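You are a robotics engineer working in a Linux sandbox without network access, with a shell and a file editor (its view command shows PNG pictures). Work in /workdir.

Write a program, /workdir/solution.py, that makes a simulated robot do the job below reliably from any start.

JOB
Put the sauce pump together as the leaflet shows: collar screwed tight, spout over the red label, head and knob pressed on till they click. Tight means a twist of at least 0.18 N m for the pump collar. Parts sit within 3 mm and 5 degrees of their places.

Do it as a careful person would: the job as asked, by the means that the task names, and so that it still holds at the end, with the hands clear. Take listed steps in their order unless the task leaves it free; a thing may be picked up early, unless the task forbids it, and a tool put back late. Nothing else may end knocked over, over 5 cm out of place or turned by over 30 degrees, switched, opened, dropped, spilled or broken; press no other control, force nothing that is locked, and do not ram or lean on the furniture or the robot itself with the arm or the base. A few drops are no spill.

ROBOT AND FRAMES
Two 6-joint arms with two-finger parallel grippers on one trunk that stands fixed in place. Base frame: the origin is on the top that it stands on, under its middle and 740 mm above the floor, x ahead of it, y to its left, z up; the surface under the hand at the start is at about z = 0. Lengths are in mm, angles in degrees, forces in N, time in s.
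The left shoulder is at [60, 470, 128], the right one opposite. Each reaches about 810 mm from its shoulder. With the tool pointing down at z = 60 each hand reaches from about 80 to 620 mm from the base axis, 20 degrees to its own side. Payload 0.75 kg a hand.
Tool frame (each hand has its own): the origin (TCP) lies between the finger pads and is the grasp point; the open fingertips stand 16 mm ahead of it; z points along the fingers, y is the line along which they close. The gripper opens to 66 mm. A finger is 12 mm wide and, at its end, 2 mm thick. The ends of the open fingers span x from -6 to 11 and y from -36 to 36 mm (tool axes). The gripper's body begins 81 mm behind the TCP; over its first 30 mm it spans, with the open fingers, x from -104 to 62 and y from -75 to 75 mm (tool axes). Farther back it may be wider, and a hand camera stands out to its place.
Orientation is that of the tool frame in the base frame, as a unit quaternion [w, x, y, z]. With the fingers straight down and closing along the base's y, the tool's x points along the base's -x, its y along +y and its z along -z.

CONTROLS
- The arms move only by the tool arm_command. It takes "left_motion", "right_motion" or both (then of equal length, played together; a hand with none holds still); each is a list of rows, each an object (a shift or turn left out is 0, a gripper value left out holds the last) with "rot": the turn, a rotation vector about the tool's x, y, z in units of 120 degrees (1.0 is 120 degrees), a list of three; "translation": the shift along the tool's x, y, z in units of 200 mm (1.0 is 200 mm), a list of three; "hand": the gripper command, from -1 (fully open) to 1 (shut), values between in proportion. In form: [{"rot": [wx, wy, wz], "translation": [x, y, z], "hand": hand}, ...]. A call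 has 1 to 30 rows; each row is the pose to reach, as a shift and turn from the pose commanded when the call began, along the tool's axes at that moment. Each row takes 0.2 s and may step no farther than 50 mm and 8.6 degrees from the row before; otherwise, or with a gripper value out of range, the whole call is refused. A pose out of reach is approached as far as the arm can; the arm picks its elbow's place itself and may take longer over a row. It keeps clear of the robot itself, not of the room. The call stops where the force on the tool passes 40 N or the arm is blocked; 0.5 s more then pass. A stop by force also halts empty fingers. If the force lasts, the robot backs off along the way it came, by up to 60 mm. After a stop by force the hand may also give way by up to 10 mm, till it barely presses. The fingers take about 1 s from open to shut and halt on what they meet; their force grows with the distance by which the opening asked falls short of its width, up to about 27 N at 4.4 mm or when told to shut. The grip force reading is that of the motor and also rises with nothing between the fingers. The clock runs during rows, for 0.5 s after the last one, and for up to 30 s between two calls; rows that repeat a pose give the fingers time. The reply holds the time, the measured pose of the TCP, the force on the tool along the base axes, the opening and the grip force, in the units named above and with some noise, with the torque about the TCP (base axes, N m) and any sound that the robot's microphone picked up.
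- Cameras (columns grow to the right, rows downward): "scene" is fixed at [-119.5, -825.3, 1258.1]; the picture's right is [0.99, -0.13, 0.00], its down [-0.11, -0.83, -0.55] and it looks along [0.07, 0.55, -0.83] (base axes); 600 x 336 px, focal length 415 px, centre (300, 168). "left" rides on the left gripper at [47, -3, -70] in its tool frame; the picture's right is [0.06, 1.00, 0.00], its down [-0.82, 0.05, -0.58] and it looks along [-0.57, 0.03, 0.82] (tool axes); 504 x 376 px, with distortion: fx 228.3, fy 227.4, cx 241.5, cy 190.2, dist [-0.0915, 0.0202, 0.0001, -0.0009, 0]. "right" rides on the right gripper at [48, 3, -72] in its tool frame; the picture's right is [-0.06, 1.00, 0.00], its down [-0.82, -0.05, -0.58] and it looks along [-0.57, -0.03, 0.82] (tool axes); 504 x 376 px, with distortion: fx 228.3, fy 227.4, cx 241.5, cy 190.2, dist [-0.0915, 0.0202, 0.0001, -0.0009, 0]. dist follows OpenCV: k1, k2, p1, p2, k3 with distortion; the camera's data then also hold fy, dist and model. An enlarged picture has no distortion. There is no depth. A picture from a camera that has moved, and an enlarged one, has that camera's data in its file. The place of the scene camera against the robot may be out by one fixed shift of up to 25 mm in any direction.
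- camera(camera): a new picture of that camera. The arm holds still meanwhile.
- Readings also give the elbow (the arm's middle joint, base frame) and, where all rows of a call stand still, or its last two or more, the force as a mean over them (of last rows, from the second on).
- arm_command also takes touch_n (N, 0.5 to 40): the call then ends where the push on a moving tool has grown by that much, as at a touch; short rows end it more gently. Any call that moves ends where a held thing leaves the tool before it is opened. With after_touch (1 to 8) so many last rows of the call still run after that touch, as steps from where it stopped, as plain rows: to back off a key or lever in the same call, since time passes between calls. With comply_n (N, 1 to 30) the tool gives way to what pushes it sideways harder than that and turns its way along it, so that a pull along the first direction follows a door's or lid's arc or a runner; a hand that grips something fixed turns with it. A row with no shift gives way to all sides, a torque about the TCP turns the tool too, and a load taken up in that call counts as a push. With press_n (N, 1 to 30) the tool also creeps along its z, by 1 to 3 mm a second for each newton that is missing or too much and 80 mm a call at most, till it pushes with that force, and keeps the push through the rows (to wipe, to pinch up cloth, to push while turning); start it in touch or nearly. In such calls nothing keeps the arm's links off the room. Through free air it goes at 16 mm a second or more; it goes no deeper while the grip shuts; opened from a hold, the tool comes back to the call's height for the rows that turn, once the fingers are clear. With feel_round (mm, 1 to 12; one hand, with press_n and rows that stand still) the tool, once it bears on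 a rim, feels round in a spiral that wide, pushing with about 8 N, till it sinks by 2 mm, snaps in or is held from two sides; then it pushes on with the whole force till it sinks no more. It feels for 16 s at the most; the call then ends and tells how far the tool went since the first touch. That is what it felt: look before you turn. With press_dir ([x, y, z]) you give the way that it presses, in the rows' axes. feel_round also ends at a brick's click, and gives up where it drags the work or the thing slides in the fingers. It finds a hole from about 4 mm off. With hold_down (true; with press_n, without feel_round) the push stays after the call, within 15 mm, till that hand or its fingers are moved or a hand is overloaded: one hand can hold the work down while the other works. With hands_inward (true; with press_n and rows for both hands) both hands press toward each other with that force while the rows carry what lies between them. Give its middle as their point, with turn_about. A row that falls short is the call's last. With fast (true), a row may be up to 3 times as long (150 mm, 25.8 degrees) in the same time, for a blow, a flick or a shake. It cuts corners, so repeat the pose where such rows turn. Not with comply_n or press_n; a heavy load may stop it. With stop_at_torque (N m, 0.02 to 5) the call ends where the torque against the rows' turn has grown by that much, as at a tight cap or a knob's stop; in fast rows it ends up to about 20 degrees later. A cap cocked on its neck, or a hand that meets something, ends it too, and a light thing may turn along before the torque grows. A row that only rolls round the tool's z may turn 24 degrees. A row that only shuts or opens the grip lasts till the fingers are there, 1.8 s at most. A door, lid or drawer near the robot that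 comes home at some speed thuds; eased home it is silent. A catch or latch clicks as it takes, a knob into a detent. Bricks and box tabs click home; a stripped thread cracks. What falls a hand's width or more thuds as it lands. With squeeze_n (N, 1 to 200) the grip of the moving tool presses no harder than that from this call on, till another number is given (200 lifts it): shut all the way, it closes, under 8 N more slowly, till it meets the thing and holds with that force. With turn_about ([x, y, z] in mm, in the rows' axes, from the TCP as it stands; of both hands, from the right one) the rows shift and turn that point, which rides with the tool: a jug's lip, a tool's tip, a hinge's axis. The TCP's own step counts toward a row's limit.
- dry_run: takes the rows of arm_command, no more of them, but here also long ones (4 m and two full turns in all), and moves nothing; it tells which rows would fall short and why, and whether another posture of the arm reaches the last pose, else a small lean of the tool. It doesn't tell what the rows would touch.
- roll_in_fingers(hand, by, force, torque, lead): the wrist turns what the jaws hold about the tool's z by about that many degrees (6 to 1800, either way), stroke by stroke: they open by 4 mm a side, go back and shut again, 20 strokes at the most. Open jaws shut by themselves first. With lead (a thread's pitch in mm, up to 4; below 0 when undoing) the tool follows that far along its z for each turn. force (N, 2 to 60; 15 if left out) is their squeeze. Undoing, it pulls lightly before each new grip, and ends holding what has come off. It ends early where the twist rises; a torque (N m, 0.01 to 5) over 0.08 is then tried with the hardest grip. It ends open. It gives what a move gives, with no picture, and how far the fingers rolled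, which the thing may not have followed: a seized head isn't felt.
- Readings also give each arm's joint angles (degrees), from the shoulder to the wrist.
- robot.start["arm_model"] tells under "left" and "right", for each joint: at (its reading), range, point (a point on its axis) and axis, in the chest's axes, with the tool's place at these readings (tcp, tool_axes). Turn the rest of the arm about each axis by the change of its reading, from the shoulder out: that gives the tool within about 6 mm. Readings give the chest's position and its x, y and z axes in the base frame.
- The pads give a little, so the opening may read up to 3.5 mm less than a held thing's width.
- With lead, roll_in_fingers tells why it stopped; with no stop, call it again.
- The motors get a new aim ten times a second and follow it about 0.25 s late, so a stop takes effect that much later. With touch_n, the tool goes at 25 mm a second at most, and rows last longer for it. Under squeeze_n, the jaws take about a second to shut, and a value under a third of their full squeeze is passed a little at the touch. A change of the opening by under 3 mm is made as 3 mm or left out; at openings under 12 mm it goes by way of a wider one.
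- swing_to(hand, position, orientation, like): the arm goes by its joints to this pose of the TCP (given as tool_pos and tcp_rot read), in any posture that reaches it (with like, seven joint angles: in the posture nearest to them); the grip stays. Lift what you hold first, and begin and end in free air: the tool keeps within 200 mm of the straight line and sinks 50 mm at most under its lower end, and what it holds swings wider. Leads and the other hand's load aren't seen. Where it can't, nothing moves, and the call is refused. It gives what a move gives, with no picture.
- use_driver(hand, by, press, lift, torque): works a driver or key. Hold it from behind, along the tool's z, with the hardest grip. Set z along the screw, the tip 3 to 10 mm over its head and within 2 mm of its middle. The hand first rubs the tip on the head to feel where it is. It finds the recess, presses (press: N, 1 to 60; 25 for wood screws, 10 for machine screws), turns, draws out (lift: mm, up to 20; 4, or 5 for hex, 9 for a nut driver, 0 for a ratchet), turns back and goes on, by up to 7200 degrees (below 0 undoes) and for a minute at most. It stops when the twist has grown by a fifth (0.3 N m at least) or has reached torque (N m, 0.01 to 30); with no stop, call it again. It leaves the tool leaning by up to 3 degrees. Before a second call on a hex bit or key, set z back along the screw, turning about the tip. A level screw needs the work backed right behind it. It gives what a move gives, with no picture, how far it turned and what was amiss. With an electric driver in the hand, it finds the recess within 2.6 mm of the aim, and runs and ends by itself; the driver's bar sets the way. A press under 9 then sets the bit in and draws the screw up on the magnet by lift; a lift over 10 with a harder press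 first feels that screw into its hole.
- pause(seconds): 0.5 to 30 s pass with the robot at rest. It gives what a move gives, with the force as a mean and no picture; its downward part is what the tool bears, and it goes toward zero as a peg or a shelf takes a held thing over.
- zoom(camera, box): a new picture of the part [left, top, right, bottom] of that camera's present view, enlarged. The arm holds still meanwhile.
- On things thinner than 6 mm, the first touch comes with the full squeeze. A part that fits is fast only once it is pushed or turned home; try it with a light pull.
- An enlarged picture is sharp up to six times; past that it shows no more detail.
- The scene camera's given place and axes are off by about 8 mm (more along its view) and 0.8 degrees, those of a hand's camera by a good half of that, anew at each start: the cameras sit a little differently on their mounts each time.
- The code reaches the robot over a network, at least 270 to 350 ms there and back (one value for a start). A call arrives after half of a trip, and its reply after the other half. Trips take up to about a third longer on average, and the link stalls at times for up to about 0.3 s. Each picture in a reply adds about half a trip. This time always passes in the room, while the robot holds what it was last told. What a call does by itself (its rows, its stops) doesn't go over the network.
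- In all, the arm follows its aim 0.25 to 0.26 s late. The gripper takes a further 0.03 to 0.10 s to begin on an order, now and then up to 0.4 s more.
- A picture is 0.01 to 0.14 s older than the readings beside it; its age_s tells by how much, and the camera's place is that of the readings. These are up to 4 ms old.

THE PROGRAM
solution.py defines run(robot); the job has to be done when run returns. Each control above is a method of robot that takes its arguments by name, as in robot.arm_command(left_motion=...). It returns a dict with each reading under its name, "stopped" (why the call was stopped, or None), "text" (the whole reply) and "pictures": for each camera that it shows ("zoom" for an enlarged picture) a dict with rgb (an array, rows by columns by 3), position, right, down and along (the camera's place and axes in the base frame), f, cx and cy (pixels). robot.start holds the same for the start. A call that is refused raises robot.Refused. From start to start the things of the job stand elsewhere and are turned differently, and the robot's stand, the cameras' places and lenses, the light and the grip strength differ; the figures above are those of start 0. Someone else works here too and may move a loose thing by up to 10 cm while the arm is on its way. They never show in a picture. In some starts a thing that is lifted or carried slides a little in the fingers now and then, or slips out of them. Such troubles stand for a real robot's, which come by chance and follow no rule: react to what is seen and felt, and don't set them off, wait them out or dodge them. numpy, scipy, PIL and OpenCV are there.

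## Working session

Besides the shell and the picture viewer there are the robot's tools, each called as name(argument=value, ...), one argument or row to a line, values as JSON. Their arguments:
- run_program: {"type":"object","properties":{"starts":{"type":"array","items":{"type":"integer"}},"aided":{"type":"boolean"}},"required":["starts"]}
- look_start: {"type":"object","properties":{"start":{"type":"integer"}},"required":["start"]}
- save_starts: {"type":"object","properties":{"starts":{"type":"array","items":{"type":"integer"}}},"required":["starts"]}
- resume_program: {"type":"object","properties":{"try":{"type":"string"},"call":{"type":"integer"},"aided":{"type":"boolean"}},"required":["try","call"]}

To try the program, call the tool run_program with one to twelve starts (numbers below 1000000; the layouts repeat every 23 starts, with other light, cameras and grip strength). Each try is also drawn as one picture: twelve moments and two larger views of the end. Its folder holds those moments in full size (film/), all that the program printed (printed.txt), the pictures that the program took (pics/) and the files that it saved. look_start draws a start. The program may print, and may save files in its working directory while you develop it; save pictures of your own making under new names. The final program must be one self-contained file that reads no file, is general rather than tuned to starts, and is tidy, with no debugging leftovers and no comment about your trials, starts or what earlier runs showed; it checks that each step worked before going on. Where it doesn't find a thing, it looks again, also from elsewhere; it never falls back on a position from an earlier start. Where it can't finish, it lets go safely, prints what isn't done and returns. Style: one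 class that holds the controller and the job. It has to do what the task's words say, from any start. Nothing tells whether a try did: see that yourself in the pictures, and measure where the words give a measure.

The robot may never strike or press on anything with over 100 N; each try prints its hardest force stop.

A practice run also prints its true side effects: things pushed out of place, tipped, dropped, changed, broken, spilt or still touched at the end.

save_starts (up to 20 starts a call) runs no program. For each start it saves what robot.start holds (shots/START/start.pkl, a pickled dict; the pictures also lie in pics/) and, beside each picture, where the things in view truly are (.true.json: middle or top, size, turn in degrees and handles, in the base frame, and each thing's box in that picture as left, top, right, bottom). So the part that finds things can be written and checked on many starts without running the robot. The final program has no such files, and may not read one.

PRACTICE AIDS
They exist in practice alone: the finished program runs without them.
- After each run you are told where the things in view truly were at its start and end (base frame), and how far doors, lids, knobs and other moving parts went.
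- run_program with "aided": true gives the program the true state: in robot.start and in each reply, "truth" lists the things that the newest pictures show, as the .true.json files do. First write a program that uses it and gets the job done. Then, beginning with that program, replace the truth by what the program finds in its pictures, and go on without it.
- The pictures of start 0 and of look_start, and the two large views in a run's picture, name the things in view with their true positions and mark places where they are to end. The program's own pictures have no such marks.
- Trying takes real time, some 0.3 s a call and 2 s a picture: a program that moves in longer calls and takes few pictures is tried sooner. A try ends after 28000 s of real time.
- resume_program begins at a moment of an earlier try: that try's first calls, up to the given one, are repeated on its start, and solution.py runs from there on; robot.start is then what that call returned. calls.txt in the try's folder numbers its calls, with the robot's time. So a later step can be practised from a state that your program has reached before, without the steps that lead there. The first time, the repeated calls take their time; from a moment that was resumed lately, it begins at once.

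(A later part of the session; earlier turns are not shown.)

```bash
cd /workdir && cat src/a_geometry.py src/b_shapes.py src/c_parts.py
```

```text
"""Puts the sauce pump together as its leaflet shows.

Every part is known by its shape. It is found by fitting that shape's edges to the pictures,
picked up, measured again in the fingers, and steered to its seat by the hand's camera.
Lengths are in mm and angles in degrees; a pose is a 4 x 4 matrix in the base frame.
"""
import functools
import itertools
import re
from types import SimpleNamespace

import cv2
import numpy as np
from numpy.linalg import inv, norm
from scipy.optimize import least_squares
from scipy.spatial import ConvexHull
from scipy.spatial.distance import cdist
from scipy.spatial.transform import Rotation

# ---------------------------------------------------------------- poses

X, Y, Z = np.eye(3)


def unit(v):
    return np.asarray(v, float) / max(norm(v), 1e-9)


def wrap(angle):
    return (angle + 180) % 360 - 180


def heading(v):
    return np.degrees(np.arctan2(v[1], v[0]))


def angle_between(a, b):
    return np.degrees(np.arctan2(norm(np.cross(a, b)), np.dot(a, b)))


def turn(rotvec):
    """The pose that turns by a rotation vector."""
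    T = np.eye(4)
    T[:3, :3] = cv2.Rodrigues(np.radians(np.asarray(rotvec, float)))[0]
    return T


def shift(v):
    T = np.eye(4)
    T[:3, 3] = v
    return T


def rotvec_of(T):
    return Rotation.from_matrix(T[:3, :3]).as_rotvec(degrees=True)


def apply(T, points):
    return np.asarray(points, float) @ T[:3, :3].T + T[:3, 3]


def swing(a, b):
    """The least turn that takes direction a to direction b."""
    axis = np.cross(a, b)
    if norm(axis) < 1e-6:
        axis = np.cross(a, [0.6, 0.8, 0.01])
    return turn(unit(axis) * angle_between(a, b))


def nudged(T, step, about=None):
    """T shifted by step[:3] and turned by step[3:], in base axes, about a point (its origin)."""
    about = T[:3, 3] if about is None else about
    return shift(about + step[:3]) @ turn(step[3:]) @ shift(-about) @ T


def gap_between(A, B):
    """The step that nudges pose A into pose B."""
    return np.r_[B[:3, 3] - A[:3, 3], rotvec_of(B @ inv(A))]


def stages(A, B, far, wide):
    """Poses from after A up to B, each no farther from the last than a shift and a turn."""
    step = gap_between(A, B)
    count = int(max(norm(step[:3]) / far, norm(step[3:]) / wide)) + 1
    return [nudged(A, step * (k + 1) / count) for k in range(count)]


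# ---------------------------------------------------------------- shapes

RASTER = 0.1


def solid(profile, core=(0, 0), frame=None, drawn=None):
    """A profile of (radius, height, crease) swept round an axis, or round a rectangular core.

    The profile runs up the outside and down the inside; crease tells how well an edge shows
    where it is not an outline. A piece that is drawn by a function of its own hides nothing."""
    profile = np.array([(*p, 0)[:3] for p in profile], float)
    low = profile[:, 1].min()
    cells = np.round((profile[:, :2] - [0, low]) / RASTER).astype(np.int32) + [3, 3]
    cells[profile[:, 0] == 0, 0] = 0
    mask = np.zeros(cells.max(0)[::-1] + 4, np.uint8)
    cv2.fillPoly(mask, [cells], 1)
    frame = np.eye(4) if frame is None else frame
    half = (profile[:, 1].max() - low) / 2
    piece = SimpleNamespace(profile=profile, core=np.array(core, float), low=low, frame=frame, drawn=drawn,
                            middle=apply(frame, Z * (low + half)),
                            radius=np.hypot(half, norm(core) + profile[:, 0].max()),
                            mask=cv2.erode(mask, np.ones((5, 5), np.uint8)) > 0)
    piece.points = points_on(piece)
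    return piece


def tube(a, b, radius, rounded=False):
    length = norm(np.subtract(b, a))
    dome = [(1, 0), (0.87, 0.5), (0.5, 0.87), (0, 1)] if rounded else [(1, 0), (0, 0)]
    return solid([(0, 0), (radius, 0), *(radius * np.array(dome) + [0, length])],
                 frame=shift(a) @ swing(Z, unit(np.subtract(b, a))))


def curve_rows(points, weight):
    along = np.gradient(points, axis=0)
    return np.c_[points, along / norm(along, axis=1, keepdims=True), np.broadcast_to(weight, len(points))]


def coil(radius, wire, pitch, length):
    """A spring of nine turns. Its edges are its wire's and its outline; any just beyond count against it."""
    outer = radius + wire
    profile = [(0, 0), (outer, 0), (outer, length), (0, length)]
    outline = solid([(0, wire), (outer, wire, 1), (outer, length - wire, 1), (0, length - wire)])
    beyond = solid([(0, -6), (outer + 0.5, -6), (outer + 2.5, -4), (outer + 2.5, length + 4),
                    (outer + 0.5, length + 6), (0, length + 6)])

    def drawn(eye, spacing):
        turns = np.linspace(-4.5, 4.5, int(18 * np.pi * radius / max(2 * spacing, 1.5)))
        heights = length / 2 + np.clip(turns * pitch, wire - length / 2, length / 2 - wire)
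        points = np.c_[radius * np.cos(2 * np.pi * turns), radius * np.sin(2 * np.pi * turns), heights]
        side = np.cross(np.gradient(points, axis=0), points - eye)
        side *= wire / norm(side, axis=1, keepdims=True)
        sideways = norm(unit(eye - Z * length / 2)[:2]) ** 2
        weight = np.where(points[:, :2] @ eye[:2] > 0, 1, 0.5) * sideways
        return np.vstack([curve_rows(points + way * side, weight) for way in (-1, 1)]
                         + [piece_edges(piece, eye, spacing) * np.r_[np.ones(6), worth]
                            for piece, worth in ((outline, 1 - 0.6 * sideways), (beyond, -0.6))])
    return solid(profile, drawn=drawn)


def mirror_ball(radius):
    """A polished ball; the horizon that it mirrors shows better than its outline."""
    def drawn(eye, spacing):
        level = np.pad(rim_path(np.zeros(2), radius, spacing)[1], ((0, 0), (0, 1)))
        toward = unit(eye - Z * radius)
        horizon = level + toward
        horizon /= norm(horizon, axis=1, keepdims=True)
        return np.vstack([curve_rows(radius * (Z + horizon), 1),
                          curve_rows(radius * (Z + apply(swing(Z, toward), level)), 0.6)])
    return solid(radius * np.array([(0, 0), (0.7, 0.3), (1, 1), (0.7, 1.7), (0, 2)]), drawn=drawn)


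def block(corners, crease=0):
    """The convex body round these corners."""
    corners = np.array(corners, float)
    hull = ConvexHull(corners)
    seams = [(corners[np.delete(hull.simplices[a], k)], a, b)
             for a, beside in enumerate(hull.neighbors) for k, b in enumerate(beside)
             if a < b and hull.equations[a, :3] @ hull.equations[b, :3] < 0.99]
    middle = corners.mean(0)
    return SimpleNamespace(profile=None, drawn=None, faces=hull.equations, seams=seams, crease=crease,
                           middle=middle, radius=norm(corners - middle, axis=1).max())


def placed(shape, T):
    """A shape of swept pieces, moved to pose T."""
    return [SimpleNamespace(**{**vars(piece), 'frame': T @ piece.frame, 'middle': apply(T, piece.middle)})
            for piece in shape]


def within(piece, points):
    """Which of these points, in the part's axes, lie inside the piece."""
    p = apply(inv(piece.frame), points)
    out = np.maximum(np.abs(p[..., :2]) - piece.core, 0)
    rows, columns = piece.mask.shape
    i = np.clip((p[..., 2] - piece.low) / RASTER + 3.5, 0, rows - 1).astype(int)
    j = np.clip(np.hypot(out[..., 0], out[..., 1]) / RASTER + 3.5, 0, columns - 1).astype(int)
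    return piece.mask[i, j]


def hidden(piece, points, eye):
    """Which of these points, in the part's axes, the piece hides from the eye."""
    if piece.drawn:
        return np.zeros(len(points), bool)
    if piece.profile is None:
        here, there = (p @ piece.faces[:, :3].T + piece.faces[:, 3] + 0.1 for p in (points, eye))
        cuts = here / np.where(here == there, 1e-9, here - there)
        return (np.where(here > 0, np.where(there > 0, 2, cuts), 0).max(1)
                < np.where((here <= 0) & (there > 0), cuts, 1).min(1))
    to_piece = inv(piece.frame)
    p, e = apply(to_piece, points), apply(to_piece, eye)
    reach = piece.core + piece.profile[:, 0].max()
    box = np.array([[*-reach, piece.low], [*reach, piece.profile[:, 1].max()]])
    with np.errstate(divide='ignore', invalid='ignore'):
        cuts = (box[:, None] - p) / (e - p)
    enter, leave = np.maximum(cuts.min(0).max(1), 0), np.minimum(cuts.max(0).min(1), 1)
    crossing = np.flatnonzero(leave > enter)
    result = np.zeros(len(p), bool)
    shares = enter[crossing, None] + (leave - enter)[crossing, None] * np.linspace(0, 1, 48) ** 1.5
    rays = points[crossing, None] + shares[..., None] * (eye - points[crossing])[:, None]
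    result[crossing] = within(piece, rays).any(1)
    return result


def rim_path(core, radius, spacing):
    """Points round a rim, with their outward directions."""
    count = 4 * max(3, int(np.pi * radius / 2 / spacing))
    azimuth = (np.arange(count) + 0.5) * 2 * np.pi / count
    outward = [np.c_[np.cos(azimuth), np.sin(azimuth)]]
    centres = [np.sign(outward[0]) * core]
    for axis, side in itertools.product((0, 1), (-1, 1)):
        count = int(2 * core[axis] / spacing)
        centre, way = np.zeros((2, count, 2))
        centre[:, axis] = np.linspace(-core[axis], core[axis], count)
        centre[:, 1 - axis], way[:, 1 - axis] = side * core[1 - axis], side
        centres.append(centre)
        outward.append(way)
    outward = np.vstack(outward)
    return np.vstack(centres) + radius * outward, outward


def block_edges(piece, eye, spacing):
    facing = piece.faces[:, :3] @ eye + piece.faces[:, 3] > 0
    rows = [np.zeros((0, 7))]
    for (start, end), a, b in piece.seams:
        weight = 1 if facing[a] != facing[b] else piece.crease * facing[a]
        count = int(norm(end - start) / spacing + 0.5) * (weight > 0)
        rows.append(np.c_[start + np.outer((np.arange(count) + 0.5) / max(count, 1), end - start),
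                          np.tile([*unit(end - start), weight], (count, 1))])
    return np.vstack(rows)


def piece_edges(piece, eye, spacing):
    """Rows of point, direction and weight for the outlines and creases that face the eye."""
    if piece.drawn:
        return piece.drawn(eye, spacing)
    if piece.profile is None:
        return block_edges(piece, eye, spacing)
    eye = apply(inv(piece.frame), eye)
    corners = piece.profile[:, :2]
    runs = np.roll(corners, -1, 0) - corners
    normals = np.c_[runs[:, 1], -runs[:, 0]] / np.maximum(norm(runs, axis=1), 1e-9)[:, None]
    rows = [np.zeros((0, 7))]
    for k, (r, z, crease) in enumerate(piece.profile):
        if r > 0:
            flat, out = rim_path(piece.core, r, spacing)
            toward = ((eye[:2] - flat) * out).sum(1)
            before, after = (n[0] * toward + n[1] * (eye[2] - z) > 0 for n in normals[[k - 1, k]])
            weight = np.where(before != after, 1.0, crease * (before & after))
            height = np.full(len(flat), z)
            rows.append(np.c_[flat, height, -out[:, 1], out[:, 0], 0 * height, weight][weight > 0])
        count = int(norm(runs[k]) / spacing + 0.5)
        if normals[k, 0] < 0.05 or not count:
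            continue
        radii, heights = (corners[k] + np.outer((np.arange(count) + 0.5) / count, runs[k])).T
        quarters = list(itertools.product((-1, 1), (-1, 1))) if piece.core.any() else [(0, 0)]
        for quarter, side in itertools.product(quarters, (-1, 1)):
            centre = piece.core * quarter
            away = eye[:2] - centre
            cosine = (r - normals[k, 1] / normals[k, 0] * (eye[2] - z)) / max(norm(away), 1e-6)
            if abs(cosine) < 1:
                azimuth = np.radians(heading(away)) + side * np.arccos(cosine)
                out = np.array([np.cos(azimuth), np.sin(azimuth)])
                if (out * quarter >= 0).all():
                    along = np.tile([*unit(np.r_[runs[k, 0] * out, runs[k, 1]]), 1], (count, 1))
                    rows.append(np.c_[centre + np.outer(radii, out), heights, along])
    rows = np.vstack(rows)
    return np.c_[apply(piece.frame, rows[:, :3]), rows[:, 3:6] @ piece.frame[:3, :3].T, rows[:, 6]]


def distance_to(piece, points):
    """How far these points, in the part's axes, are outside the piece."""
    if piece.profile is None:
        return (points @ piece.faces[:, :3].T + piece.faces[:, 3]).max(1)
    p = apply(inv(piece.frame), points)
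    flat = np.c_[norm(np.maximum(np.abs(p[:, :2]) - piece.core, 0), axis=1), p[:, 2]]
    corners = piece.profile[:, :2]
    runs = np.roll(corners, -1, 0) - corners
    offsets = flat[:, None] - corners
    shares = np.clip((offsets * runs).sum(2) / np.maximum((runs ** 2).sum(1), 1e-9), 0, 1)
    return norm(offsets - shares[..., None] * runs, axis=2).min(1) * np.where(within(piece, points), -1, 1)


def points_on(piece):
    """Points on a swept piece's rims and walls, in the part's axes."""
    corners = piece.profile[:, :2]
    spots = np.vstack([corners, (corners[1:] + corners[:-1]) / 2])
    rims = [np.pad(rim_path(piece.core, r, 20)[0], ((0, 0), (0, 1)), constant_values=z)
            for r, z in spots[np.unique(np.round(spots / 3), axis=0, return_index=True)[1]]]
    return apply(piece.frame, np.vstack(rims))


# ---------------------------------------------------------------- the things on the table

BLUE, RED, YELLOW, BLACK, PALE = range(5)
GREYS = (PALE, BLACK)
BOARD = 8.0


def part(shape, colours, share=0.7, period=0, lying=(), holds=(), phases=(0,), shiny=False, seat=0, **details):
    """A thing with its origin at the middle of its foot.

    share of it has one of the colours; it looks the same after a turn by period degrees (0: any);
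    lying lists the directions in it that point up when it lies; holds are its round places for
    the fingers, best first, as (height, width)."""
    hull = np.vstack([piece.points for piece in shape])
    middle = (hull.min(0) + hull.max(0)) / 2
    inside = np.random.default_rng(0).uniform(shape[0].points.min(0), shape[0].points.max(0), (3000, 3))
    rests = [swing(up, Z) @ shift(-middle) for up in (Z, *lying)]
    rests = [shift(-Z * apply(T, hull)[:, 2].min()) @ T for T in rests]
    return SimpleNamespace(shape=shape, colours=colours, share=share, period=period, rests=rests, holds=holds,
                           inside=inside[within(shape[0], inside)][:100], phases=phases, shiny=shiny, hull=hull, middle=middle, radius=norm(hull - middle, axis=1).max(),
                           **{'seat': seat, 'loose': seat, **details})


def socket(x, y, outer, inner, height):
    return solid([(inner, BOARD), (outer, BOARD, 0.3), (outer, height, 0.5), (inner, height, 0.5)],
                 frame=shift([x, y, 0]))


MAT = solid([(0, 0), (12, 0), (12, BOARD, 0.5), (0, BOARD)], (88, 103))
# A part goes on its mate. Over the table, its foot is at the height entry when they meet, at loose when
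# it is let go, and at seat in the end. face gives the height and the gap at which fingertips press on it.
PARTS = {
    'mat': part([MAT], [BLUE], 0.4, 180),
    'board': part([MAT, socket(60, 70, 19.6, 16.8, 53), socket(0, 70, 15.8, 13.5, 26),
                   socket(-62, 70, 8.2, 6.9, 30), socket(-62, -72, 7, 4, 17), socket(-62, 0, 6.8, 5.5, 18.5),
                   socket(46, -10, 5, 3.8, 18.5)], [BLUE], period=360),
    'leaflet': part([solid([(0, 0), (2, 0), (2, 4), (0, 4)], (208, 146.5),
                           shift([0, -96.5, 0]) @ turn(63 * X) @ shift([0, 148.5, -4]))], [PALE], 0.6, 360),
    'crock': part([solid([(0, 0), (12, 0), (15.2, 3.5), (16, 119.6), (15.6, 120), (11, 120, 0.3),
                          (10.6, 119.6, 0.3), (9.6, 6), (0, 6)], (59, 40))], [PALE], period=180),
    'lid': part([solid([(0, 8), (18.3, 8), (18.3, 11, 0.7), (0, 11)], (58.7, 39.7)),
                 solid([(16.5, 11), (21.9, 11, 0.3), (22.3, 27, 0.3), (20.4, 29, 0.5), (18, 29, 0.5), (16.5, 27.2, 0.7)]),
                 solid([(0, 0), (7, 0), (9.5, 8), (0, 8)], (59, 40))],
                GREYS, 0.5, 180, holds=[(21, 44)], mate='crock', entry=120, seat=112),
    'cylinder': part([solid([(0, 0), (7, 0), (16.1, 14.4), (16.1, 117.7), (19.5, 117.9, 0.3), (19.5, 128, 0.5),
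                             (15, 128, 0.3), (13, 126, 0.7), (13, 30), (9, 30), (9, 14), (0, 11)])],
                     GREYS, lying=[X + 0.03 * Z], holds=[(127, 39), (124, 39), (104, 32), (88, 32), (64, 32)], mate='lid', entry=141, seat=23, face=(128, 32)),
    'ball': part([mirror_ball(7.5)], GREYS, 0.4, holds=[(10, 15)], shiny=True, mate='cylinder', entry=151, seat=34.5, loose=149.5),
    'spring': part([coil(11, 0.85, 7.6, 62)], GREYS, 0.3, lying=[X], holds=[(54, 24), (44, 24), (34, 24)], phases=(0, 90, 180, 270), shiny=True,
                   mate='cylinder', entry=151, seat=59, loose=108),
    'piston': part([solid([(0, 0), (7, 0), (12.6, 8.2), (12.6, 25.5, 0.5), (6.9, 25.5, 0.2), (6.9, 73.2, 0.3),
                           (5.3, 74), (5.3, 83.6, 0.2), (3.6, 86, 0.3), (0, 86)])],
                   GREYS, lying=[X - 0.12 * Z], holds=[(64, 14), (54, 14), (44, 14), (16, 25)], mate='cylinder', entry=151, seat=115, face=(86, 0)),
    'collar': part([solid([(23.5, 0), (27, 0), (27, 24.4), (25.6, 26, 0.5), (7.6, 26, 0.7), (7.6, 22.4), (23.5, 22.4)])],
                   [BLACK], holds=[(15, 54), (22, 54)], mate='piston', entry=179, seat=129, loose=137),
    'ring': part([solid([(7.5, 0), (13.6, 0), (14, 1.1), (14, 13.4), (13.8, 14, 0.7), (9, 14, 0.3), (7.5, 12.4, 0.7)])],
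                 [YELLOW], holds=[(10.5, 28), (14, 28)], mate='piston', entry=201, seat=155, face=(14, 20)),
    'head': part([solid([(5.5, 0, 0.3), (12.9, 0, 0.3), (14, 0.8), (14, 29), (13.6, 30, 0.3), (5, 30), (5, 37.3),
                         (3.4, 39.3, 0.2), (0, 39.3), (0, 13), (5.5, 13)]),
                  tube([0, -13, 21.3], [0, -63.8, 19.2], 5.4, True), tube([0, -65.7, 16.6], [0, -70.6, 7.2], 5.4)],
                 [BLACK], 0.4, 360, lying=[0.13 * Y + X, 0.13 * Y - X], holds=[(18, 28), (6, 28), (38.5, 10), (41, 10)],
                 mate='piston', entry=201, seat=188.5, loose=194, face=(30, 17)),
    'knob': part([solid([(0, 0), (17.4, 0), (19, 1.7), (19, 13.4, 0.3), (18.2, 14.4), (12.8, 18, 0.3), (0, 18)])],
                 [RED], holds=[(10, 38), (14, 38)], mate='head', entry=227.5, seat=218.3, loose=222, face=(18, 12)),
}
# Where the ball may perch on the board's pegs.
PERCHES = np.array([(-62, -72, 15.5), (-62, 0, 18.5), (46, -10, 18.5)])
BASES = ('board', 'mat', 'crock')
STEPS = tuple(name for name, thing in PARTS.items() if hasattr(thing, 'mate'))
# The robot's leaning pole and the feet of its arms.
ROBOT = [solid([(0, 0), (50, 0), (50, 48), (42, 50), (42, 105), (0, 105)]), tube(95 * Z, [-155, 0, 570], 20),
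         tube([-170, 0, 570], [-50, 0, 690], 50)]
for foot in (shift([60, -470, 0]), shift([60, 470, 0])):
    ROBOT += [solid([(0, 0), (104, 0), (104, 20), (0, 20)], frame=foot),
              solid([(0, 0), (74, 0), (66, 90), (55, 160), (0, 160)], frame=foot),
              solid([(0, 0), (20, 0), (20, 45), (0, 45)], (35, 35), foot @ shift([-115, 0, 0]))]


def on_table(points):
    """Whether these points lie over the part of the table, askew to the robot, that it works on."""
    along, across = points[..., 0] + points[..., 1], points[..., 0] - points[..., 1]
    return (np.abs(across) < 560) & (-720 < along) & (along < 1000)
```

```bash
cd /workdir && cat src/d_vision.py src/e_arm.py
```

```text
# ---------------------------------------------------------------- pictures

BINS = 8


def make_view(picture, pose):
    """A picture without distortion, taken from that pose (x right, y down, z along)."""
    rgb, f, cx, cy = picture['rgb'], picture['f'], picture['cx'], picture['cy']
    if 'dist' in picture:
        lens = np.array([[f, 0, cx], [0, picture['fy'], cy], [0, 0, 1]])
        rgb = cv2.undistort(rgb, lens, np.array(picture['dist']), None,
                            np.array([[f, 0, cx], [0, f, cy], [0, 0, 1]]))
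    smooth = cv2.GaussianBlur(rgb.astype(np.float32), (0, 0), 1.0)
    slopes = np.dstack([cv2.Scharr(smooth, -1, 1, 0), cv2.Scharr(smooth, -1, 0, 1)]) / 32
    steepness = norm(slopes, axis=2)
    return SimpleNamespace(rgb=rgb, pose=pose, f=f, centre=np.array([cx, cy]) - 0.5, slopes=slopes.astype(np.float16),
                           size=np.array(rgb.shape[1::-1]), maps={}, nearness={}, screens=[], steepness=steepness,
                           grain=max(0.5, np.percentile(steepness, 40)))


def project(view, points):
    local = apply(inv(view.pose), points)
    return view.centre + view.f * local[..., :2] / np.maximum(local[..., 2:], 1)


def in_frame(view, pixels, margin=3):
    return ((pixels > margin) & (pixels < view.size - 1 - margin)).all(-1)


def sight(view, pixels):
    """The directions in which these pixels look."""
    flat = (np.asarray(pixels, float) - view.centre) / view.f
    return np.concatenate([flat, np.ones_like(flat[..., :1])], -1) @ view.pose[:3, :3].T


def on_level(view, pixels, height):
    rays = sight(view, pixels)
    return view.pose[:3, 3] + rays * (height - view.pose[2, 3]) / rays[..., 2:]


def sample(image, pixels):
    pixels = pixels.astype(np.float32)
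    return cv2.remap(image, pixels[..., 0], pixels[..., 1], cv2.INTER_LINEAR,
                     borderMode=cv2.BORDER_REPLICATE)


def edge_strength(view, slopes, normals):
    """From 0 to 1: how clearly these colour slopes show an edge with these normals."""
    across = slopes[..., :3] * normals[..., :1] + slopes[..., 3:] * normals[..., 1:]
    across = np.einsum('...i,...i', across, across)
    whole = np.einsum('...i,...i', slopes, slopes) + 1e-6
    return across / (across + np.float32(2.5 * view.grain) ** 2) * (across / whole) ** 3, across


def edge_maps(view, reach, dense=False):
    """For each of some directions, from 0 to 255: how near a pixel lies to such edges, or how dense they are."""
    key = reach | 1, dense
    if 'edges' not in view.maps:
        angles = np.arange(BINS) * np.pi / BINS
        normals = np.c_[np.cos(angles), np.sin(angles)].astype(np.float32)
        slopes = view.slopes.astype(np.float32)
        view.maps['edges'] = [(255 * edge_strength(view, slopes, n)[0]).astype(np.uint8) for n in normals]
    if key not in view.nearness:
        patch = np.ones((reach | 1, reach | 1), np.uint8)
        view.nearness[key] = np.array([cv2.blur(m if dense else cv2.dilate(cv2.blur(m, (3, 3)), patch), patch.shape)
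                                       for m in view.maps['edges']])
    return view.nearness[key]


def unhidden(view, points, screens):
    """Which of these points lie in the picture and behind none of the (shape, pose) screens."""
    eye = view.pose[:3, 3]
    keep = in_frame(view, project(view, points)) & ((points - eye) @ view.pose[:3, 2] > 10)
    for shape, T in screens:
        for piece in shape:
            keep[keep] = ~hidden(piece, apply(inv(T), points[keep]), apply(inv(T), eye))
    return keep


def edges_seen(view, shape, T, pitch=5):
    """The edge points of a shape at pose T that the view shows, about pitch pixels apart."""
    eye = view.pose[:3, 3]
    spacing = pitch * norm(T[:3, 3] - eye) / view.f
    rows = np.vstack([piece_edges(piece, apply(inv(T), eye), spacing) for piece in shape])
    points = apply(T, rows[:, :3])
    keep = unhidden(view, points, [(shape, T)] + view.screens)
    rows, points = rows[keep], points[keep]
    pixels = project(view, points)
    along = project(view, points + 0.05 * rows[:, 3:6] @ T[:3, :3].T) - pixels
    along /= norm(along, axis=1, keepdims=True) + 1e-12
    moves = [np.tile(axis, (len(points), 1)) for axis in np.eye(3)]
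    moves += [np.radians(np.cross(axis, points - T[:3, 3])) for axis in np.eye(3)]
    motion = np.stack([(project(view, points + 0.01 * m) - pixels) * 100 for m in moves], -1)
    return SimpleNamespace(pixels=pixels, along=along, normals=along[:, ::-1] * [1, -1],
                           weights=rows[:, 6], motion=motion, points=points)


def draw_from(edges, count, rng):
    """Some of the edge points, drawn by their weights, with their shares and the bins of their directions."""
    sizes = np.abs(edges.weights)
    pick = np.searchsorted(np.cumsum(sizes), (rng.permutation(count) + 0.5) * sizes.sum() / count)
    signs = np.sign(edges.weights[pick])
    bins = np.round(np.arctan2(*edges.normals[pick].T[::-1]) * BINS / np.pi).astype(int) % BINS
    return pick, signs / max(1, (signs > 0).sum()), bins


def search_pose(view, shape, T, spread):
    """The pose near T whose edges lie best on the picture's; spread's columns are likely steps."""
    edges = edges_seen(view, shape, T)
    if len(edges.pixels) < 12:
        return T
    rng = np.random.default_rng(0)
    pick, weights, bins = draw_from(edges, 160, rng)
    pixels = edges.pixels[pick]
    motion = (edges.motion[pick] @ spread).reshape(2 * len(pick), -1)
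    _, sizes, ways = np.linalg.svd(motion / np.sqrt(len(pick)), full_matrices=False)
    motion = (motion @ ways.T).astype(np.float32)
    reach = 2
    while np.prod(np.maximum(1, 3 * sizes / reach)) > 5000:
        reach *= 2
    guesses = rng.normal(size=(5000, len(sizes))) * 1.2
    for reach in [reach >> k for k in range(reach.bit_length())] + [1]:
        at = pixels + 0.5 + (guesses.astype(np.float32) @ motion.T).reshape(len(guesses), -1, 2)
        at = np.clip(at, 0, view.size - 1).astype(np.int32)
        scores = edge_maps(view, reach)[bins, at[..., 1], at[..., 0]] @ weights / 255
        best = guesses[np.argsort(0.008 * (guesses ** 2).sum(1) - scores)[:80]]
        scatter = np.minimum(0.6, 0.4 * reach / (sizes + 1e-6))
        guesses = np.vstack([best, np.repeat(best, 25, 0) + rng.normal(size=(2000, len(sizes))) * scatter])
    return nudged(T, spread @ ways.T @ guesses[0])


def match_edges(view, edges, reach):
    """How far off, in pixels, the picture shows each edge point, and how clearly."""
    steps = np.arange(-2 * reach - 1, 2 * reach + 2) / 2
    across = edges.pixels[:, None] + steps[:, None] * edges.normals[:, None]
    spots = [across + k * edges.along[:, None] for k in (-2, 0, 2)]
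    slopes = np.dstack([sum(sample(part, s) for s in spots) / 3
                        for part in (view.slopes[..., :3].astype(np.float32), view.slopes[..., 3:].astype(np.float32))])
    strength, power = edge_strength(view, slopes, edges.normals[:, None])
    size = np.sqrt(power)
    peak = (size[:, 1:-1] >= size[:, :-2]) & (size[:, 1:-1] > size[:, 2:])
    worth = peak * strength[:, 1:-1] * size[:, 1:-1] ** 0.3 * np.exp(-(steps[1:-1] / reach) ** 2)
    row, k = np.arange(len(size)), worth.argmax(1) + 1
    left, middle, right = size[row, k - 1], size[row, k], size[row, k + 1]
    fine = np.clip((right - left) / np.maximum(2 * (2 * middle - left - right), 1e-6), -0.5, 0.5)
    return steps[k] + fine / 2, strength[row, k] * (worth.max(1) > 0)


def refine_pose(views, shape, T, spread, guess=None, reaches=(4, 3, 2, 2)):
    """Pulls the shape's edges on to those of the views. T and spread tell what was known before.

    The fit holds the pose, the share of the edges that was seen, and the pose's covariance."""
    pose = T if guess is None else guess
    state = np.linalg.lstsq(spread, gap_between(T, pose), rcond=None)[0]
    fit = SimpleNamespace(pose=pose, seen=0.0, count=0, cover=spread @ spread.T)
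    for reach in reaches:
        found = [(edges, *match_edges(view, edges, reach)) for view in views
                 for edges in [edges_seen(view, shape, fit.pose)] if len(edges.pixels)]
        if sum(len(offs) for _, offs, _ in found) < 12:
            return fit
        slope = np.vstack([np.einsum('ni,nij->nj', e.normals, e.motion) for e, _, _ in found]) @ spread
        weights = np.concatenate([e.weights for e, _, _ in found])
        offs, clear = (np.concatenate([f[k] for f in found]) for k in (1, 2))
        step = np.zeros(len(state))
        for scale in (reach, reach / 2, reach / 3, reach / 3):
            trust = np.maximum(weights, 0) * clear / (1 + ((offs - slope @ step) / scale) ** 2) ** 2 / 4
            normal = slope.T @ (slope * trust[:, None]) + np.eye(len(state))
            step = np.linalg.solve(normal, slope.T @ (trust * offs) - state)
        state = state + step
        near = np.exp(-((offs - slope @ step) / 1.5) ** 2)
        fit = SimpleNamespace(pose=nudged(fit.pose, spread @ step), count=len(offs),
                              seen=clear * near @ weights / max(1, weights[weights > 0].sum()),
                              cover=spread @ inv(normal) @ spread.T)
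    return fit


def fit_pose(view, shape, T, spread):
    guess = search_pose(view, shape, T, spread)
    if norm(gap_between(T, guess)) > 6:
        guess = search_pose(view, shape, guess, 0.4 * spread)
    return refine_pose([view], shape, T, spread, guess)


def spread_of(shifts, turns, lever=(0, 0, 0)):
    """Independent likely steps along and about the base axes, of a point that far from the pivot."""
    sizes = np.r_[np.broadcast_to(shifts, 3), np.broadcast_to(turns, 3)]
    steps = np.eye(6)
    steps[:3, 3:] = np.radians(np.cross(np.eye(3), lever)).T
    return (steps * sizes)[:, sizes > 0]


def spread_in(frame, shifts, turns, T):
    """Likely steps of a part at T along the axes of a frame, and about them."""
    return np.kron(np.eye(2), frame[:3, :3]) @ spread_of(shifts, turns, apply(inv(frame), T[:3, 3]))


def colours_of(view):
    """The colour class of each pixel."""
    if 'colours' not in view.maps:
        r, g, b = cv2.split(cv2.blur(view.rgb, (3, 3)).astype(np.float32) + 6)
        tests = {BLUE: (b > 1.55 * r) & (b > 1.2 * g), RED: (r > 1.8 * g) & (r > 1.8 * b),
                 YELLOW: (g > 1.7 * b) & (r > 1.7 * b), BLACK: r + g + b < 280}
        view.maps['colours'] = np.select(list(tests.values()), list(tests), PALE).astype(np.uint8)
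    return view.maps['colours']


def texture_of(view, point):
    """Which pixels show fine detail, as on a coil or a mirror ball, at the scale of things at that point."""
    if 'texture' not in view.maps:
        scale = view.f / norm(point - view.pose[:3, 3])
        grey = np.log(view.rgb.mean(2, dtype=np.float32) + 30)
        fine = np.abs(cv2.GaussianBlur(grey, (0, 0), 0.6 * scale) - cv2.GaussianBlur(grey, (0, 0), 1.5 * scale))
        view.maps['texture'] = cv2.GaussianBlur(fine, (0, 0), scale) > 0.025
    return view.maps['texture']


def cells_of(view, points):
    """Rows and columns of the pixels that show these points, or of the nearest at the border."""
    at = np.clip(project(view, points) + 0.5, 0, view.size - 1).astype(np.int32)
    return at[..., 1], at[..., 0]


def explain(view, clouds, grain):
    """Marks the outlines of these clouds of points as known, and maps how far a pixel is from any edge.

    grain is the size of a pixel on the table."""
    known = np.zeros(view.size[::-1], np.uint8)
    for points in clouds:
        ahead = points[(points - view.pose[:3, 3]) @ view.pose[:3, 2] > 20]
        if len(ahead) > 2:
            cv2.fillConvexPoly(known, cv2.convexHull(np.round(project(view, ahead)).astype(np.int32)), 1)
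    view.unknown = cv2.dilate(known, np.ones((5, 5), np.uint8)) == 0
    busy = cv2.medianBlur(((view.steepness > 4 * view.grain) & view.unknown).astype(np.uint8), 3)
    view.calm = cv2.distanceTransform(1 - busy, cv2.DIST_L2, 3) * grain


def looks_like(view, part, points):
    """From 0 to 1: whether enough of these points on a part (last axis but one) have its colours and texture."""
    cells = cells_of(view, points)
    match = np.minimum(1, np.isin(np.arange(PALE + 1), part.colours)[colours_of(view)[cells]].mean(-1) / part.share)
    if part.shiny:
        match *= np.minimum(1, texture_of(view, points.reshape(-1, 3).mean(0))[cells].mean(-1) / 0.8) ** 2
    return match


def body_points(view, part, T):
    """Points inside a part's main piece at pose T that nothing else hides."""
    points = apply(T, part.inside)
    return points[unhidden(view, points, view.screens)]


def distinct(scores, points, apart, count):
    """The indices of the best scores whose points lie that far from those of all better ones."""
    chosen = []
    for k in np.argsort(np.negative(scores)):
        if len(chosen) < count and all(norm(points[k] - points[j]) > apart for j in chosen):
            chosen.append(k)
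    return chosen


def scan(view, part, T, offsets, step, twist):
    """The scores and poses with which a part shows best, shifted from T by about one of the offsets.

    The offsets lie step apart; the part may also be turned by up to twist about the vertical.
    Edges that belong to known things count less, and so do those where edges are everywhere."""
    edges = edges_seen(view, part.shape, T)
    inner = body_points(view, part, T)
    if len(edges.pixels) < 12 or len(inner) < 8:
        return []
    rng = np.random.default_rng(0)
    pick, weights, bins = draw_from(edges, 96, rng)
    middle = apply(T, part.middle)
    points = edges.points[pick]
    swirl = np.radians(np.cross(Z, points - middle))

    def rate(moves, count, reach):
        shifts = moves[:, None, :3] + moves[:, None, 3:] * swirl[:count]
        cells = cells_of(view, points[:count] + shifts)
        near, dense = (edge_maps(view, *kind)[(bins[:count], *cells)] / 255 for kind in ([reach], [21, True]))
        scores = ((near - dense) * (0.5 + 0.5 * view.unknown[cells])) @ np.maximum(weights[:count], -1.0 * (reach < 3))
        body = inner[:count // 2] + moves[:, None, :3]
        return (scores + 0.2 * part.shiny * view.unknown[cells_of(view, body)].mean(1)) * looks_like(view, part, body)

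    reach = int(1.2 * step * view.f / norm(middle - view.pose[:3, 3]))
    coarse = np.c_[offsets, np.zeros(len(offsets))]
    coarse = coarse[np.argsort(-rate(coarse, 24, reach))[:200]]
    scores = rate(coarse, 96, reach)
    guesses = []
    for k in distinct(scores, coarse, 4 * step, 1 + 2 * part.shiny):
        moves = coarse[np.argsort(-scores)[:12]] if not guesses else coarse[[k] * 6]
        for copies, scatter, reach, keep in ((50, 0.6, 2, 6), (40, 0.2, 1, 1)):
            moves = np.repeat(moves, copies, 0)
            moves += rng.normal(size=moves.shape) * [step, step, 0, twist] * scatter
            fine = rate(moves, 96, reach)
            moves = moves[np.argsort(-fine)[:keep]]
        guesses.append((fine.max(), nudged(T, np.r_[moves[0, :3], 0, 0, moves[0, 3]], middle)))
    return guesses

# ---------------------------------------------------------------- the arm

UPPER_ARM, FOREARM, WRIST = np.array([59.55, 0, 300]), 300.0, 200.0
LOWEST = np.array([-172, -100, 8, -172, 12, -172])
HIGHEST = np.array([172, 67, 170, 172, 122, 172])
FINGERS_DOWN = np.diag([-1.0, 1, -1, 1])
OPENING = 66.0
PAD = np.array([3.5, 0, 9])
# How far each joint's aim must lead it: by friction, by friction per N m and by give per N m.
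FRICTION = np.array([0.30, 0.26, 0.26, 0.10, 0.12, 0.27])
LOAD_FRICTION = np.array([0, 0.062, 0.062, 0.05, 0.05, 0])
GIVE = np.array([0, 0.2, 0.18, 0.7, 0.7, 0.7])
# The likely size of the arm's errors: joint zeros, bending per N m, its foot and its tool.
ARM_ERRORS = np.r_[2, 1, 1, 4, 3, 3, 0, 0.08, 0.1, 0.5, 0.5, 0, [1.5] * 3, [0.2] * 3, [2] * 3, [1] * 3]


def small_pose(step):
    return shift(step[:3]) @ turn(step[3:])


def link_poses(arm, q):
    """The poses of waist, upper arm, forearm, its roll, wrist and tool at joint angles q."""
    links = [(arm.shoulder, Z * arm.side), (0 * Z, Y), (UPPER_ARM, Y),
             (Z * FOREARM, Z * arm.side), (0 * Z, Y), (Z * WRIST, Z * arm.side)]
    return list(itertools.accumulate((small_pose(np.r_[offset, axis * angle])
                                      for (offset, axis), angle in zip(links, q)), np.matmul))


def joints_for(arm, T):
    """The joint angles, elbow up, that put the tool at T. An arm too short ends up stretched."""
    wrist = apply(T, -Z * WRIST) - arm.shoulder
    upper, crank = norm(UPPER_ARM), np.degrees(np.arctan2(UPPER_ARM[0], UPPER_ARM[2]))
    bend = np.arccos(np.clip((wrist @ wrist - upper ** 2 - FOREARM ** 2) / (2 * upper * FOREARM), -1, 1))
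    rise = np.arctan2(norm(wrist[:2]), wrist[2]) - np.arctan2(FOREARM * np.sin(bend),
                                                              upper + FOREARM * np.cos(bend))
    waist, rise, bend = heading(wrist), np.degrees(rise), np.degrees(bend)
    M = inv(turn(Z * waist) @ turn(Y * (rise + bend))) @ T
    roll, pitch, spin = heading(M[:2, 2]), angle_between(Z, M[:3, 2]), heading([-M[2, 0], M[2, 1]])
    return np.array([arm.side * waist, rise - crank, bend + crank, arm.side * roll, pitch, arm.side * spin])


def joint_loads(arm, q):
    """The torque of the arm's weight on each joint, in N m."""
    links = link_poses(arm, q)
    weights = [(1, 7.8, apply(links[1], UPPER_ARM / 2)), (2, 6.9, apply(links[2], Z * FOREARM / 2)),
               (5, 6.9, apply(links[5], [-15, 0, -110]))]
    axes = [links[k][:3, 1] if k in (1, 2, 4) else links[k][:3, 2] * arm.side for k in range(6)]
    moments = [sum(weight * (middle - links[k][:3, 3]) for link, weight, middle in weights if link >= k)
               for k in range(6)]
    return np.array([m[0] * a[1] - m[1] * a[0] for m, a in zip(moments, axes)]) / 1000


def friction_at(arm, q):
    return FRICTION + LOAD_FRICTION * np.abs(joint_loads(arm, q))


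def true_pose(arm, q, errors):
    """Where the tool truly is when the joints read q."""
    tool = link_poses(arm, q + errors[:6] + errors[6:12] * joint_loads(arm, q))[-1]
    return nudged(tool, errors[12:18], arm.shoulder) @ small_pose(errors[18:])


def readings_for(arm, T):
    """What the joints read when the tool is truly at T."""
    flange = nudged(T @ inv(small_pose(arm.errors[18:])), -arm.errors[12:18], arm.shoulder)
    q = joints_for(arm, flange) - arm.errors[:6]
    return q - arm.errors[6:12] * joint_loads(arm, q)


def joint_margin(q):
    """The degrees left to the nearest end of a joint's useful range; a straight elbow counts."""
    return min((q - LOWEST).min(), (HIGHEST - q).min(), q[2] - 24)


def tool_pose(point, facing, lean=0, roll=0):
    """The tool at a point, its fingers leaning from straight down toward the heading it faces."""
    return shift(point) @ turn(Z * facing) @ turn(-Y * lean) @ FINGERS_DOWN @ turn(Z * roll)


@functools.lru_cache(maxsize=None)
def grip_pose(azimuth, lean, height, shallow):
    """The tool's pose, in a part's axes, with its pads on the part's axis at a height."""
    return tool_pose(Z * height, azimuth, lean) @ shift(-PAD - Z * shallow)


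def finger_corners(side, gap):
    tip = itertools.product((-1.3, 8.7), (0, 1.9), [16])
    root = itertools.product((-23.5, 20.3), (6.2, 30.3), [-45])
    return np.array([(x, side * (y + gap / 2), z) for x, y, z in (*tip, *root)])


def fingers(gap):
    return [block(finger_corners(side, gap)) for side in (-1, 1)]


@functools.lru_cache
def hand_balls(gap):
    """Rows of middle and radius of balls, in tool axes, that together stand for the hand."""
    balls = [(52, 0, -76, 17), (-78, 0, -112, 31), (-45, 0, -120, 20)]
    balls += [(0, 0, z, 38) for z in (-130, -165, -200)]
    balls += [(x, y, -98, 17) for x in (-9, 9) for y in range(-60, 61, 20)]
    for side in (-1, 1):
        tip, root = np.split(finger_corners(side, gap), 2)
        for share in (0, 0.07, 0.15, 0.27, 0.42, 0.6, 0.8):
            ring = tip + share * (root - tip)
            balls += [(*p, 0) for p in (*ring, *(ring[:2] + ring[2:]) / 2)]
        balls += [(x, side * (gap / 2 + 16), z, 13) for x in (-12, 12) for z in (-48, -70)]
    return np.array(balls, float)


def arm_balls(arm, q):
    links = link_poses(arm, q)
    fore = [(*apply(links[2], Z * FOREARM * share), 34) for share in np.linspace(0, 0.88, 7)]
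    upper = [(*apply(links[1], UPPER_ARM * share), 34) for share in (0.5, 0.75)]
    return np.array(fore + upper)


def moved_balls(T, balls):
    return np.c_[apply(T, balls[:, :3]), balls[:, 3]]


def apart(balls, others):
    return (cdist(balls[:, :3], others[:, :3]) - balls[:, 3:] - others[:, 3]).min()


def distances(points, obstacles, enough):
    """How far each point is from the nearest of the (shape, pose) obstacles, up to enough."""
    least = np.array(np.broadcast_to(enough, len(points)), float)
    for shape, T in obstacles:
        local = apply(inv(T), points)
        for piece in shape:
            near = norm(local - piece.middle, axis=1) - piece.radius < least
            if near.any():
                least[near] = np.minimum(least[near], distance_to(piece, local[near]))
    return least


def clearance(balls, obstacles, enough):
    """The least distance from the balls to the table top and the obstacles, up to enough."""
    points, radii = balls[:, :3], balls[:, 3]
    return (distances(points, obstacles, np.minimum(points[:, 2], enough + radii)) - radii).min()
```

```bash
cd /workdir && cat src/m_motion.py
```

```text
# ---------------------------------------------------------------- the controller and the job

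HANDS = ('left', 'right')
TILE = 220
TILES = [np.array([x, y, 0.0]) for x in range(-220, 500, TILE) for y in range(-440, 500, TILE) if -760 < x - y < 760 and y - x < 500]
SPOTS = np.array([spot for spot in itertools.product(range(-340, 560, 20), range(-540, 560, 20), [0.0])
                  if on_table(np.array(spot))])
SCENE_ERRORS = np.r_[[15] * 3, [0.8] * 3]
LOG = open('log.txt', 'w', buffering=1)
HOME = np.array([0.0, -19, 91, 0, 109, 0])
HOVER = 55
SURE, FOUND, CERTAIN = 0.33, 0.42, 0.58
SEARCH_ORDER = ('knob', 'ring', 'collar', 'lid', 'cylinder', 'head', 'piston', 'spring', 'ball')
GLIMPSE = {'ball': 0.23, 'spring': 0.4}
PITCH = 3.0
TIGHT = 0.36
ON_BOARD = ('ball', 'ring', 'head')
INSIDE = ('ball', 'spring')
CLICKING = ('head', 'knob')
SINKING = ('cylinder', 'spring', 'piston')
SPOUT = np.array([0, -48, 20.5])
LEANS = (0, 15, -15, 30, -30, 45, -45, 60, -60, 75, -75, 90, -90)


class Trouble(Exception):
    """A step has not worked; lost names a thing whose place is no longer known."""

    def __init__(self, what, lost=None):
        super().__init__(what)
        self.lost = lost


def other(hand):
    return HANDS[hand == 'left']


def folded(q):
    return np.r_[q[0], HOME[1:5], q[5]]


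def camera_pose(picture):
    T = shift(picture['position'])
    axes = np.array([picture['right'], picture['down'], picture['along']]).T
    T[:3, :3] = Rotation.from_matrix(axes).as_matrix()
    return T


def read_pose(reply, hand):
    T = shift(reply[hand + '_tool_pos'])
    T[:3, :3] = Rotation.from_quat(np.roll(reply[hand + '_tcp_rot'], -1)).as_matrix()
    return T


class PumpJob:
    def __init__(self, robot):
        self.robot = robot
        start = robot.start
        self.lenses = {name: start['pictures'][name] for name in (*HANDS, 'scene')}
        self.scene_error = np.zeros(6)
        self.arms = {}
        for hand in HANDS:
            model = start['arm_model'][hand]
            self.arms[hand] = SimpleNamespace(
                side=np.sign(model['axis'][0][2]), errors=np.zeros(len(ARM_ERRORS)), aim=None,
                shoulder=np.round(np.add(model['point'][1], start['chest position'])),
                mount=inv(read_pose(start, hand)) @ camera_pose(self.lenses[hand]), held=None, hold=None)
        self.places = {}
        self.mounted = []
        self.last_seen = {}
        self.clicked = set()
        self.step, self.failures = None, 0
        self.rng = np.random.default_rng(0)
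        self.take_in(start)

    # ------------------------------------------------------------ moving

    def take_in(self, reply):
        self.reply = reply
        if re.search('heard:.*(snap|click)', reply.get('text', '')):
            self.clicked.add(self.step)
        for hand, arm in self.arms.items():
            arm.q = joints_for(arm, read_pose(reply, hand))
            arm.gap = reply[hand + '_finger_gap']
        return reply

    def whim(self):
        """A factor that varies the choice among options the more, the more often the step has failed."""
        return np.exp(self.rng.normal() * 0.12 * min(self.failures, 4))

    def tool(self, hand):
        arm = self.arms[hand]
        return true_pose(arm, arm.q, arm.errors)

    def command(self, hand, rows, **options):
        return self.take_in(self.robot.arm_command(**{hand + '_motion': rows}, **options))

    def aim_for(self, hand, q, lead):
        """The pose to command so that the soft, rubbing joints stand at q."""
        arm = self.arms[hand]
        return link_poses(arm, q - GIVE * joint_loads(arm, q) + lead)[-1]

    def play(self, hand, aims, touching=False, **options):
        """Commands these poses, one a row. Tells whether nothing stopped the arm.

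        Rows count from the pose last commanded, which in free air is best told from where the arm is."""
        arm = self.arms[hand]
        if not touching or arm.aim is None:
            arm.aim = self.aim_for(hand, arm.q, 0)
        aims = [T for A, B in zip([arm.aim, *aims], aims) for T in stages(A, B, 48, 8.3)]
        for first in range(0, len(aims), 30):
            steps = inv(arm.aim) @ aims[first:first + 30]
            rows = [{'translation': (s[:3, 3] / 200).tolist(), 'rot': (rotvec_of(s) / 120).tolist()} for s in steps]
            arm.aim = arm.aim @ steps[-1]
            if self.command(hand, rows, **options)['stopped']:
                print('stopped', self.reply['stopped'], file=LOG)
                arm.aim = None
                return False
            if 'out of reach' in self.reply['text']: print('  SHORT', re.search('.*out of reach.*', self.reply['text']).group(0)[:250], file=LOG)
        return True

    def follow(self, hand, path, **options):
        """Moves along a path of joint angles; each joint's aim leads it by its friction till the end."""
        arm = self.arms[hand]
        lead, last, aims = np.zeros(6), arm.q, []
        for q in path:
            moving = np.abs(q - last) > 0.03
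            lead = np.where(moving, np.sign(q - last) * friction_at(arm, q), lead)
            last = np.where(moving, q, last)
            aims.append(self.aim_for(hand, q, lead))
        return self.play(hand, aims + aims[-1:] * 2 + [self.aim_for(hand, path[-1], 0)], **options)

    def joint_path(self, hand, a, b, pace=38):
        """Joint angles from a to b, so close that each is a row's step from the last."""
        arm = self.arms[hand]
        tools = [link_poses(arm, a + (b - a) * share)[-1] for share in np.linspace(0, 1, 9)]
        steps = np.array([gap_between(*pair) for pair in zip(tools, tools[1:])])
        count = int(8 * max(norm(steps[:, :3], axis=1).max() / pace, norm(steps[:, 3:], axis=1).max() / 6.5)) + 1
        return [a + (b - a) * (k + 1) / count for k in range(count)]

    def glide(self, hand, T, pace=10, **options):
        """Moves the tool straight to T, by pace mm a row."""
        path = stages(self.tool(hand), T, pace, min(pace / 2, 6.5))
        return self.follow(hand, [readings_for(self.arms[hand], P) for P in path], **options)

    def settle(self, hand, T, **options):
        """Shakes the friction out of the joints, so that the tool comes to rest at T."""
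        arm = self.arms[hand]
        q = readings_for(arm, T)
        band = friction_at(arm, q) * [1, 1, -1, 1, 1, 1]
        swings = np.repeat(np.linspace(1.5, 0.5, 10) * (-1) ** np.arange(10), 2)
        return self.play(hand, [self.aim_for(hand, q, band * s) for s in (*swings, 0)], **options)

    def note(self, *args):
        pass

    def note2(self, *args):
        pass

    def set_gap(self, hand, gap, **options):
        self.command(hand, [{'hand': 1 - 2 * min(gap, OPENING) / OPENING}], **options)

    def poses(self):
        """Where all the known things are, whether they stand or are held."""
        return {**self.places, **{arm.held: self.tool(hand) @ arm.hold for hand, arm in self.arms.items() if arm.held}}

    def obstacles(self, *but):
        return [(ROBOT, np.eye(4))] + [(PARTS[name].shape, T) for name, T in self.places.items() if name not in but]

    def room(self, hand, q, obstacles, gap=None, load=None, enough=30):
        """The clearance of an arm at joint angles q, with a load of points in its tool's axes."""
        arm, second = self.arms[hand], self.arms[other(hand)]
        T = true_pose(arm, q, arm.errors)
        balls = moved_balls(T, hand_balls(arm.gap if gap is None else gap))
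        if load is not None:
            balls = np.vstack([balls, np.c_[apply(T, load), np.zeros(len(load))]])
        own = arm_balls(arm, q)
        others = np.vstack([arm_balls(second, second.q),
                            moved_balls(self.tool(other(hand)), hand_balls(second.gap))])
        whole = np.vstack([balls, own])
        return min(clearance(whole, obstacles, enough), apart(whole, others), apart(balls, own[-2:]))

    def load(self, hand):
        arm = self.arms[hand]
        return apply(arm.hold, PARTS[arm.held].hull) if arm.held else None

    @staticmethod
    def detours(start, goal):
        """Lists of postures to pass on the way between two, the plain ones first."""
        raised = [np.maximum(q - [0, 22, 0, 0, 0, 0], LOWEST) for q in (start, goal)]
        yield from ([], raised[:1], raised[1:], raised, [raised[0], folded(start), folded(goal), raised[1]])
        rng = np.random.default_rng(0)
        for k in range(600):
            size = np.array([1, 1.5, 1.5, 1, 1.5, 0]) * (8 + k / 25)
            yield [np.clip(start + (goal - start) * share + rng.normal(size=6) * size - [0, 10, 0, 0, 0, 0], LOWEST, HIGHEST)
                   for share in np.sort(rng.uniform(size=1 + k % 2))]

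    def allowed(self, hand, path):
        """Whether the robot's own guard lets an arm go along this path of joint angles."""
        arm = self.arms[hand]
        rows, last = [], np.zeros(3)
        for q in path[::-(len(path) // 30 + 1)][::-1]:
            step = inv(self.aim_for(hand, arm.q, 0)) @ self.aim_for(hand, q, 0)
            short = rotvec_of(step)
            last = min(short, short - 360 * unit(short), key=lambda way: norm(way - last))
            rows.append({'translation': (step[:3, 3] / 200).tolist(), 'rot': (last / 120).tolist()})
        try:
            text = self.robot.dry_run(**{hand + '_motion': rows})['text']
            if 'short' in text: print('  dry', text[:200], file=LOG)
            return "robot's body" not in text
        except self.robot.Refused as e:
            print('  dry refused', e, file=LOG)
            return True

    def way_through(self, hand, stops):
        stops = [self.arms[hand].q, *stops]
        return [q for a, b in zip(stops, stops[1:]) for q in self.joint_path(hand, a, b)]

    def reaches(self, hand, *poses):
        """Whether the robot's own guard lets the tool come from above to these poses, with some room to spare."""
        arm = self.arms[hand]
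        inward = shift(8 * unit((arm.shoulder - poses[-1][:3, 3]) * [1, 1, 0]) - 5 * Z)
        goals = [readings_for(arm, T) for T in (*poses, inward @ poses[-1])]
        return self.allowed(hand, self.way_through(hand, [folded(arm.q), folded(goals[0]), *goals]))

    def travel(self, hand, goal):
        """Takes an arm through free air to these joint angles."""
        start = self.arms[hand].q
        room = functools.partial(self.room, hand, obstacles=self.obstacles(), load=self.load(hand), enough=45)
        first, last = room(start), room(goal)
        best, most, refusals = None, -12, 0
        for vias in self.detours(start, goal):
            path = self.way_through(hand, [*vias, goal])
            spare = np.inf
            for k in np.random.default_rng(0).permutation(len(path)):
                spare = min(spare, room(path[k]) - min(34, first + 4 * k, last + 4 * (len(path) - 1 - k)) + 0.01)
                if spare < most:
                    break
            if spare > most and self.allowed(hand, path):
                best, most = path, spare
            refusals += spare > most
            if most >= -2 or refusals > 30:
                break
        if not best:
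            raise Trouble(f'the {hand} arm has no free way')
        if not self.follow(hand, best):
            raise Trouble(f'the {hand} arm was stopped on its way')

    def rest(self, hand):
        if np.abs(self.arms[hand].q - HOME).max() > 5:
            self.travel(hand, HOME)

    def go(self, hand, T):
        self.rest(other(hand))
        self.travel(hand, readings_for(self.arms[hand], T))

    def slide(self, hand, T, pace=10, **options):
        if not self.glide(hand, T, pace, **options):
            raise Trouble(f'the {hand} hand was stopped')

    def steer(self, hand, T, within=0.9):
        """Brings the tool to rest at T, as nearly as some tries allow."""
        seq = []
        for attempt in range(14):
            miss = norm(gap_between(self.tool(hand), T)[:3] * [1, 1, 0.4])
            seq.append(round(float(miss), 1))
            if miss < within * max(1, attempt / 6):
                break
            if attempt > 1 and miss > 6:
                print('  steer', hand, within, seq, file=LOG)
                raise Trouble(f'the {hand} hand does not get to its place')
            self.settle(hand, T)
        print('  steer', hand, within, seq, file=LOG)

    def swivel(self, hand, axis, T, angle, **options):
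        """Takes the tool by an angle round the upright through a point, so that it ends at T."""
        count = int(abs(angle) / 6.5) + 1
        path = [nudged(T, np.r_[0, 0, 0, 0, 0, angle * ((k + 1) / count - 1)], axis) for k in range(count)]
        return self.follow(hand, [readings_for(self.arms[hand], P) for P in path], **options)

    def back_off(self, hand, gap):
        self.set_gap(hand, gap)
        self.slide(hand, self.tool(hand) @ shift(-40 * Z))
```

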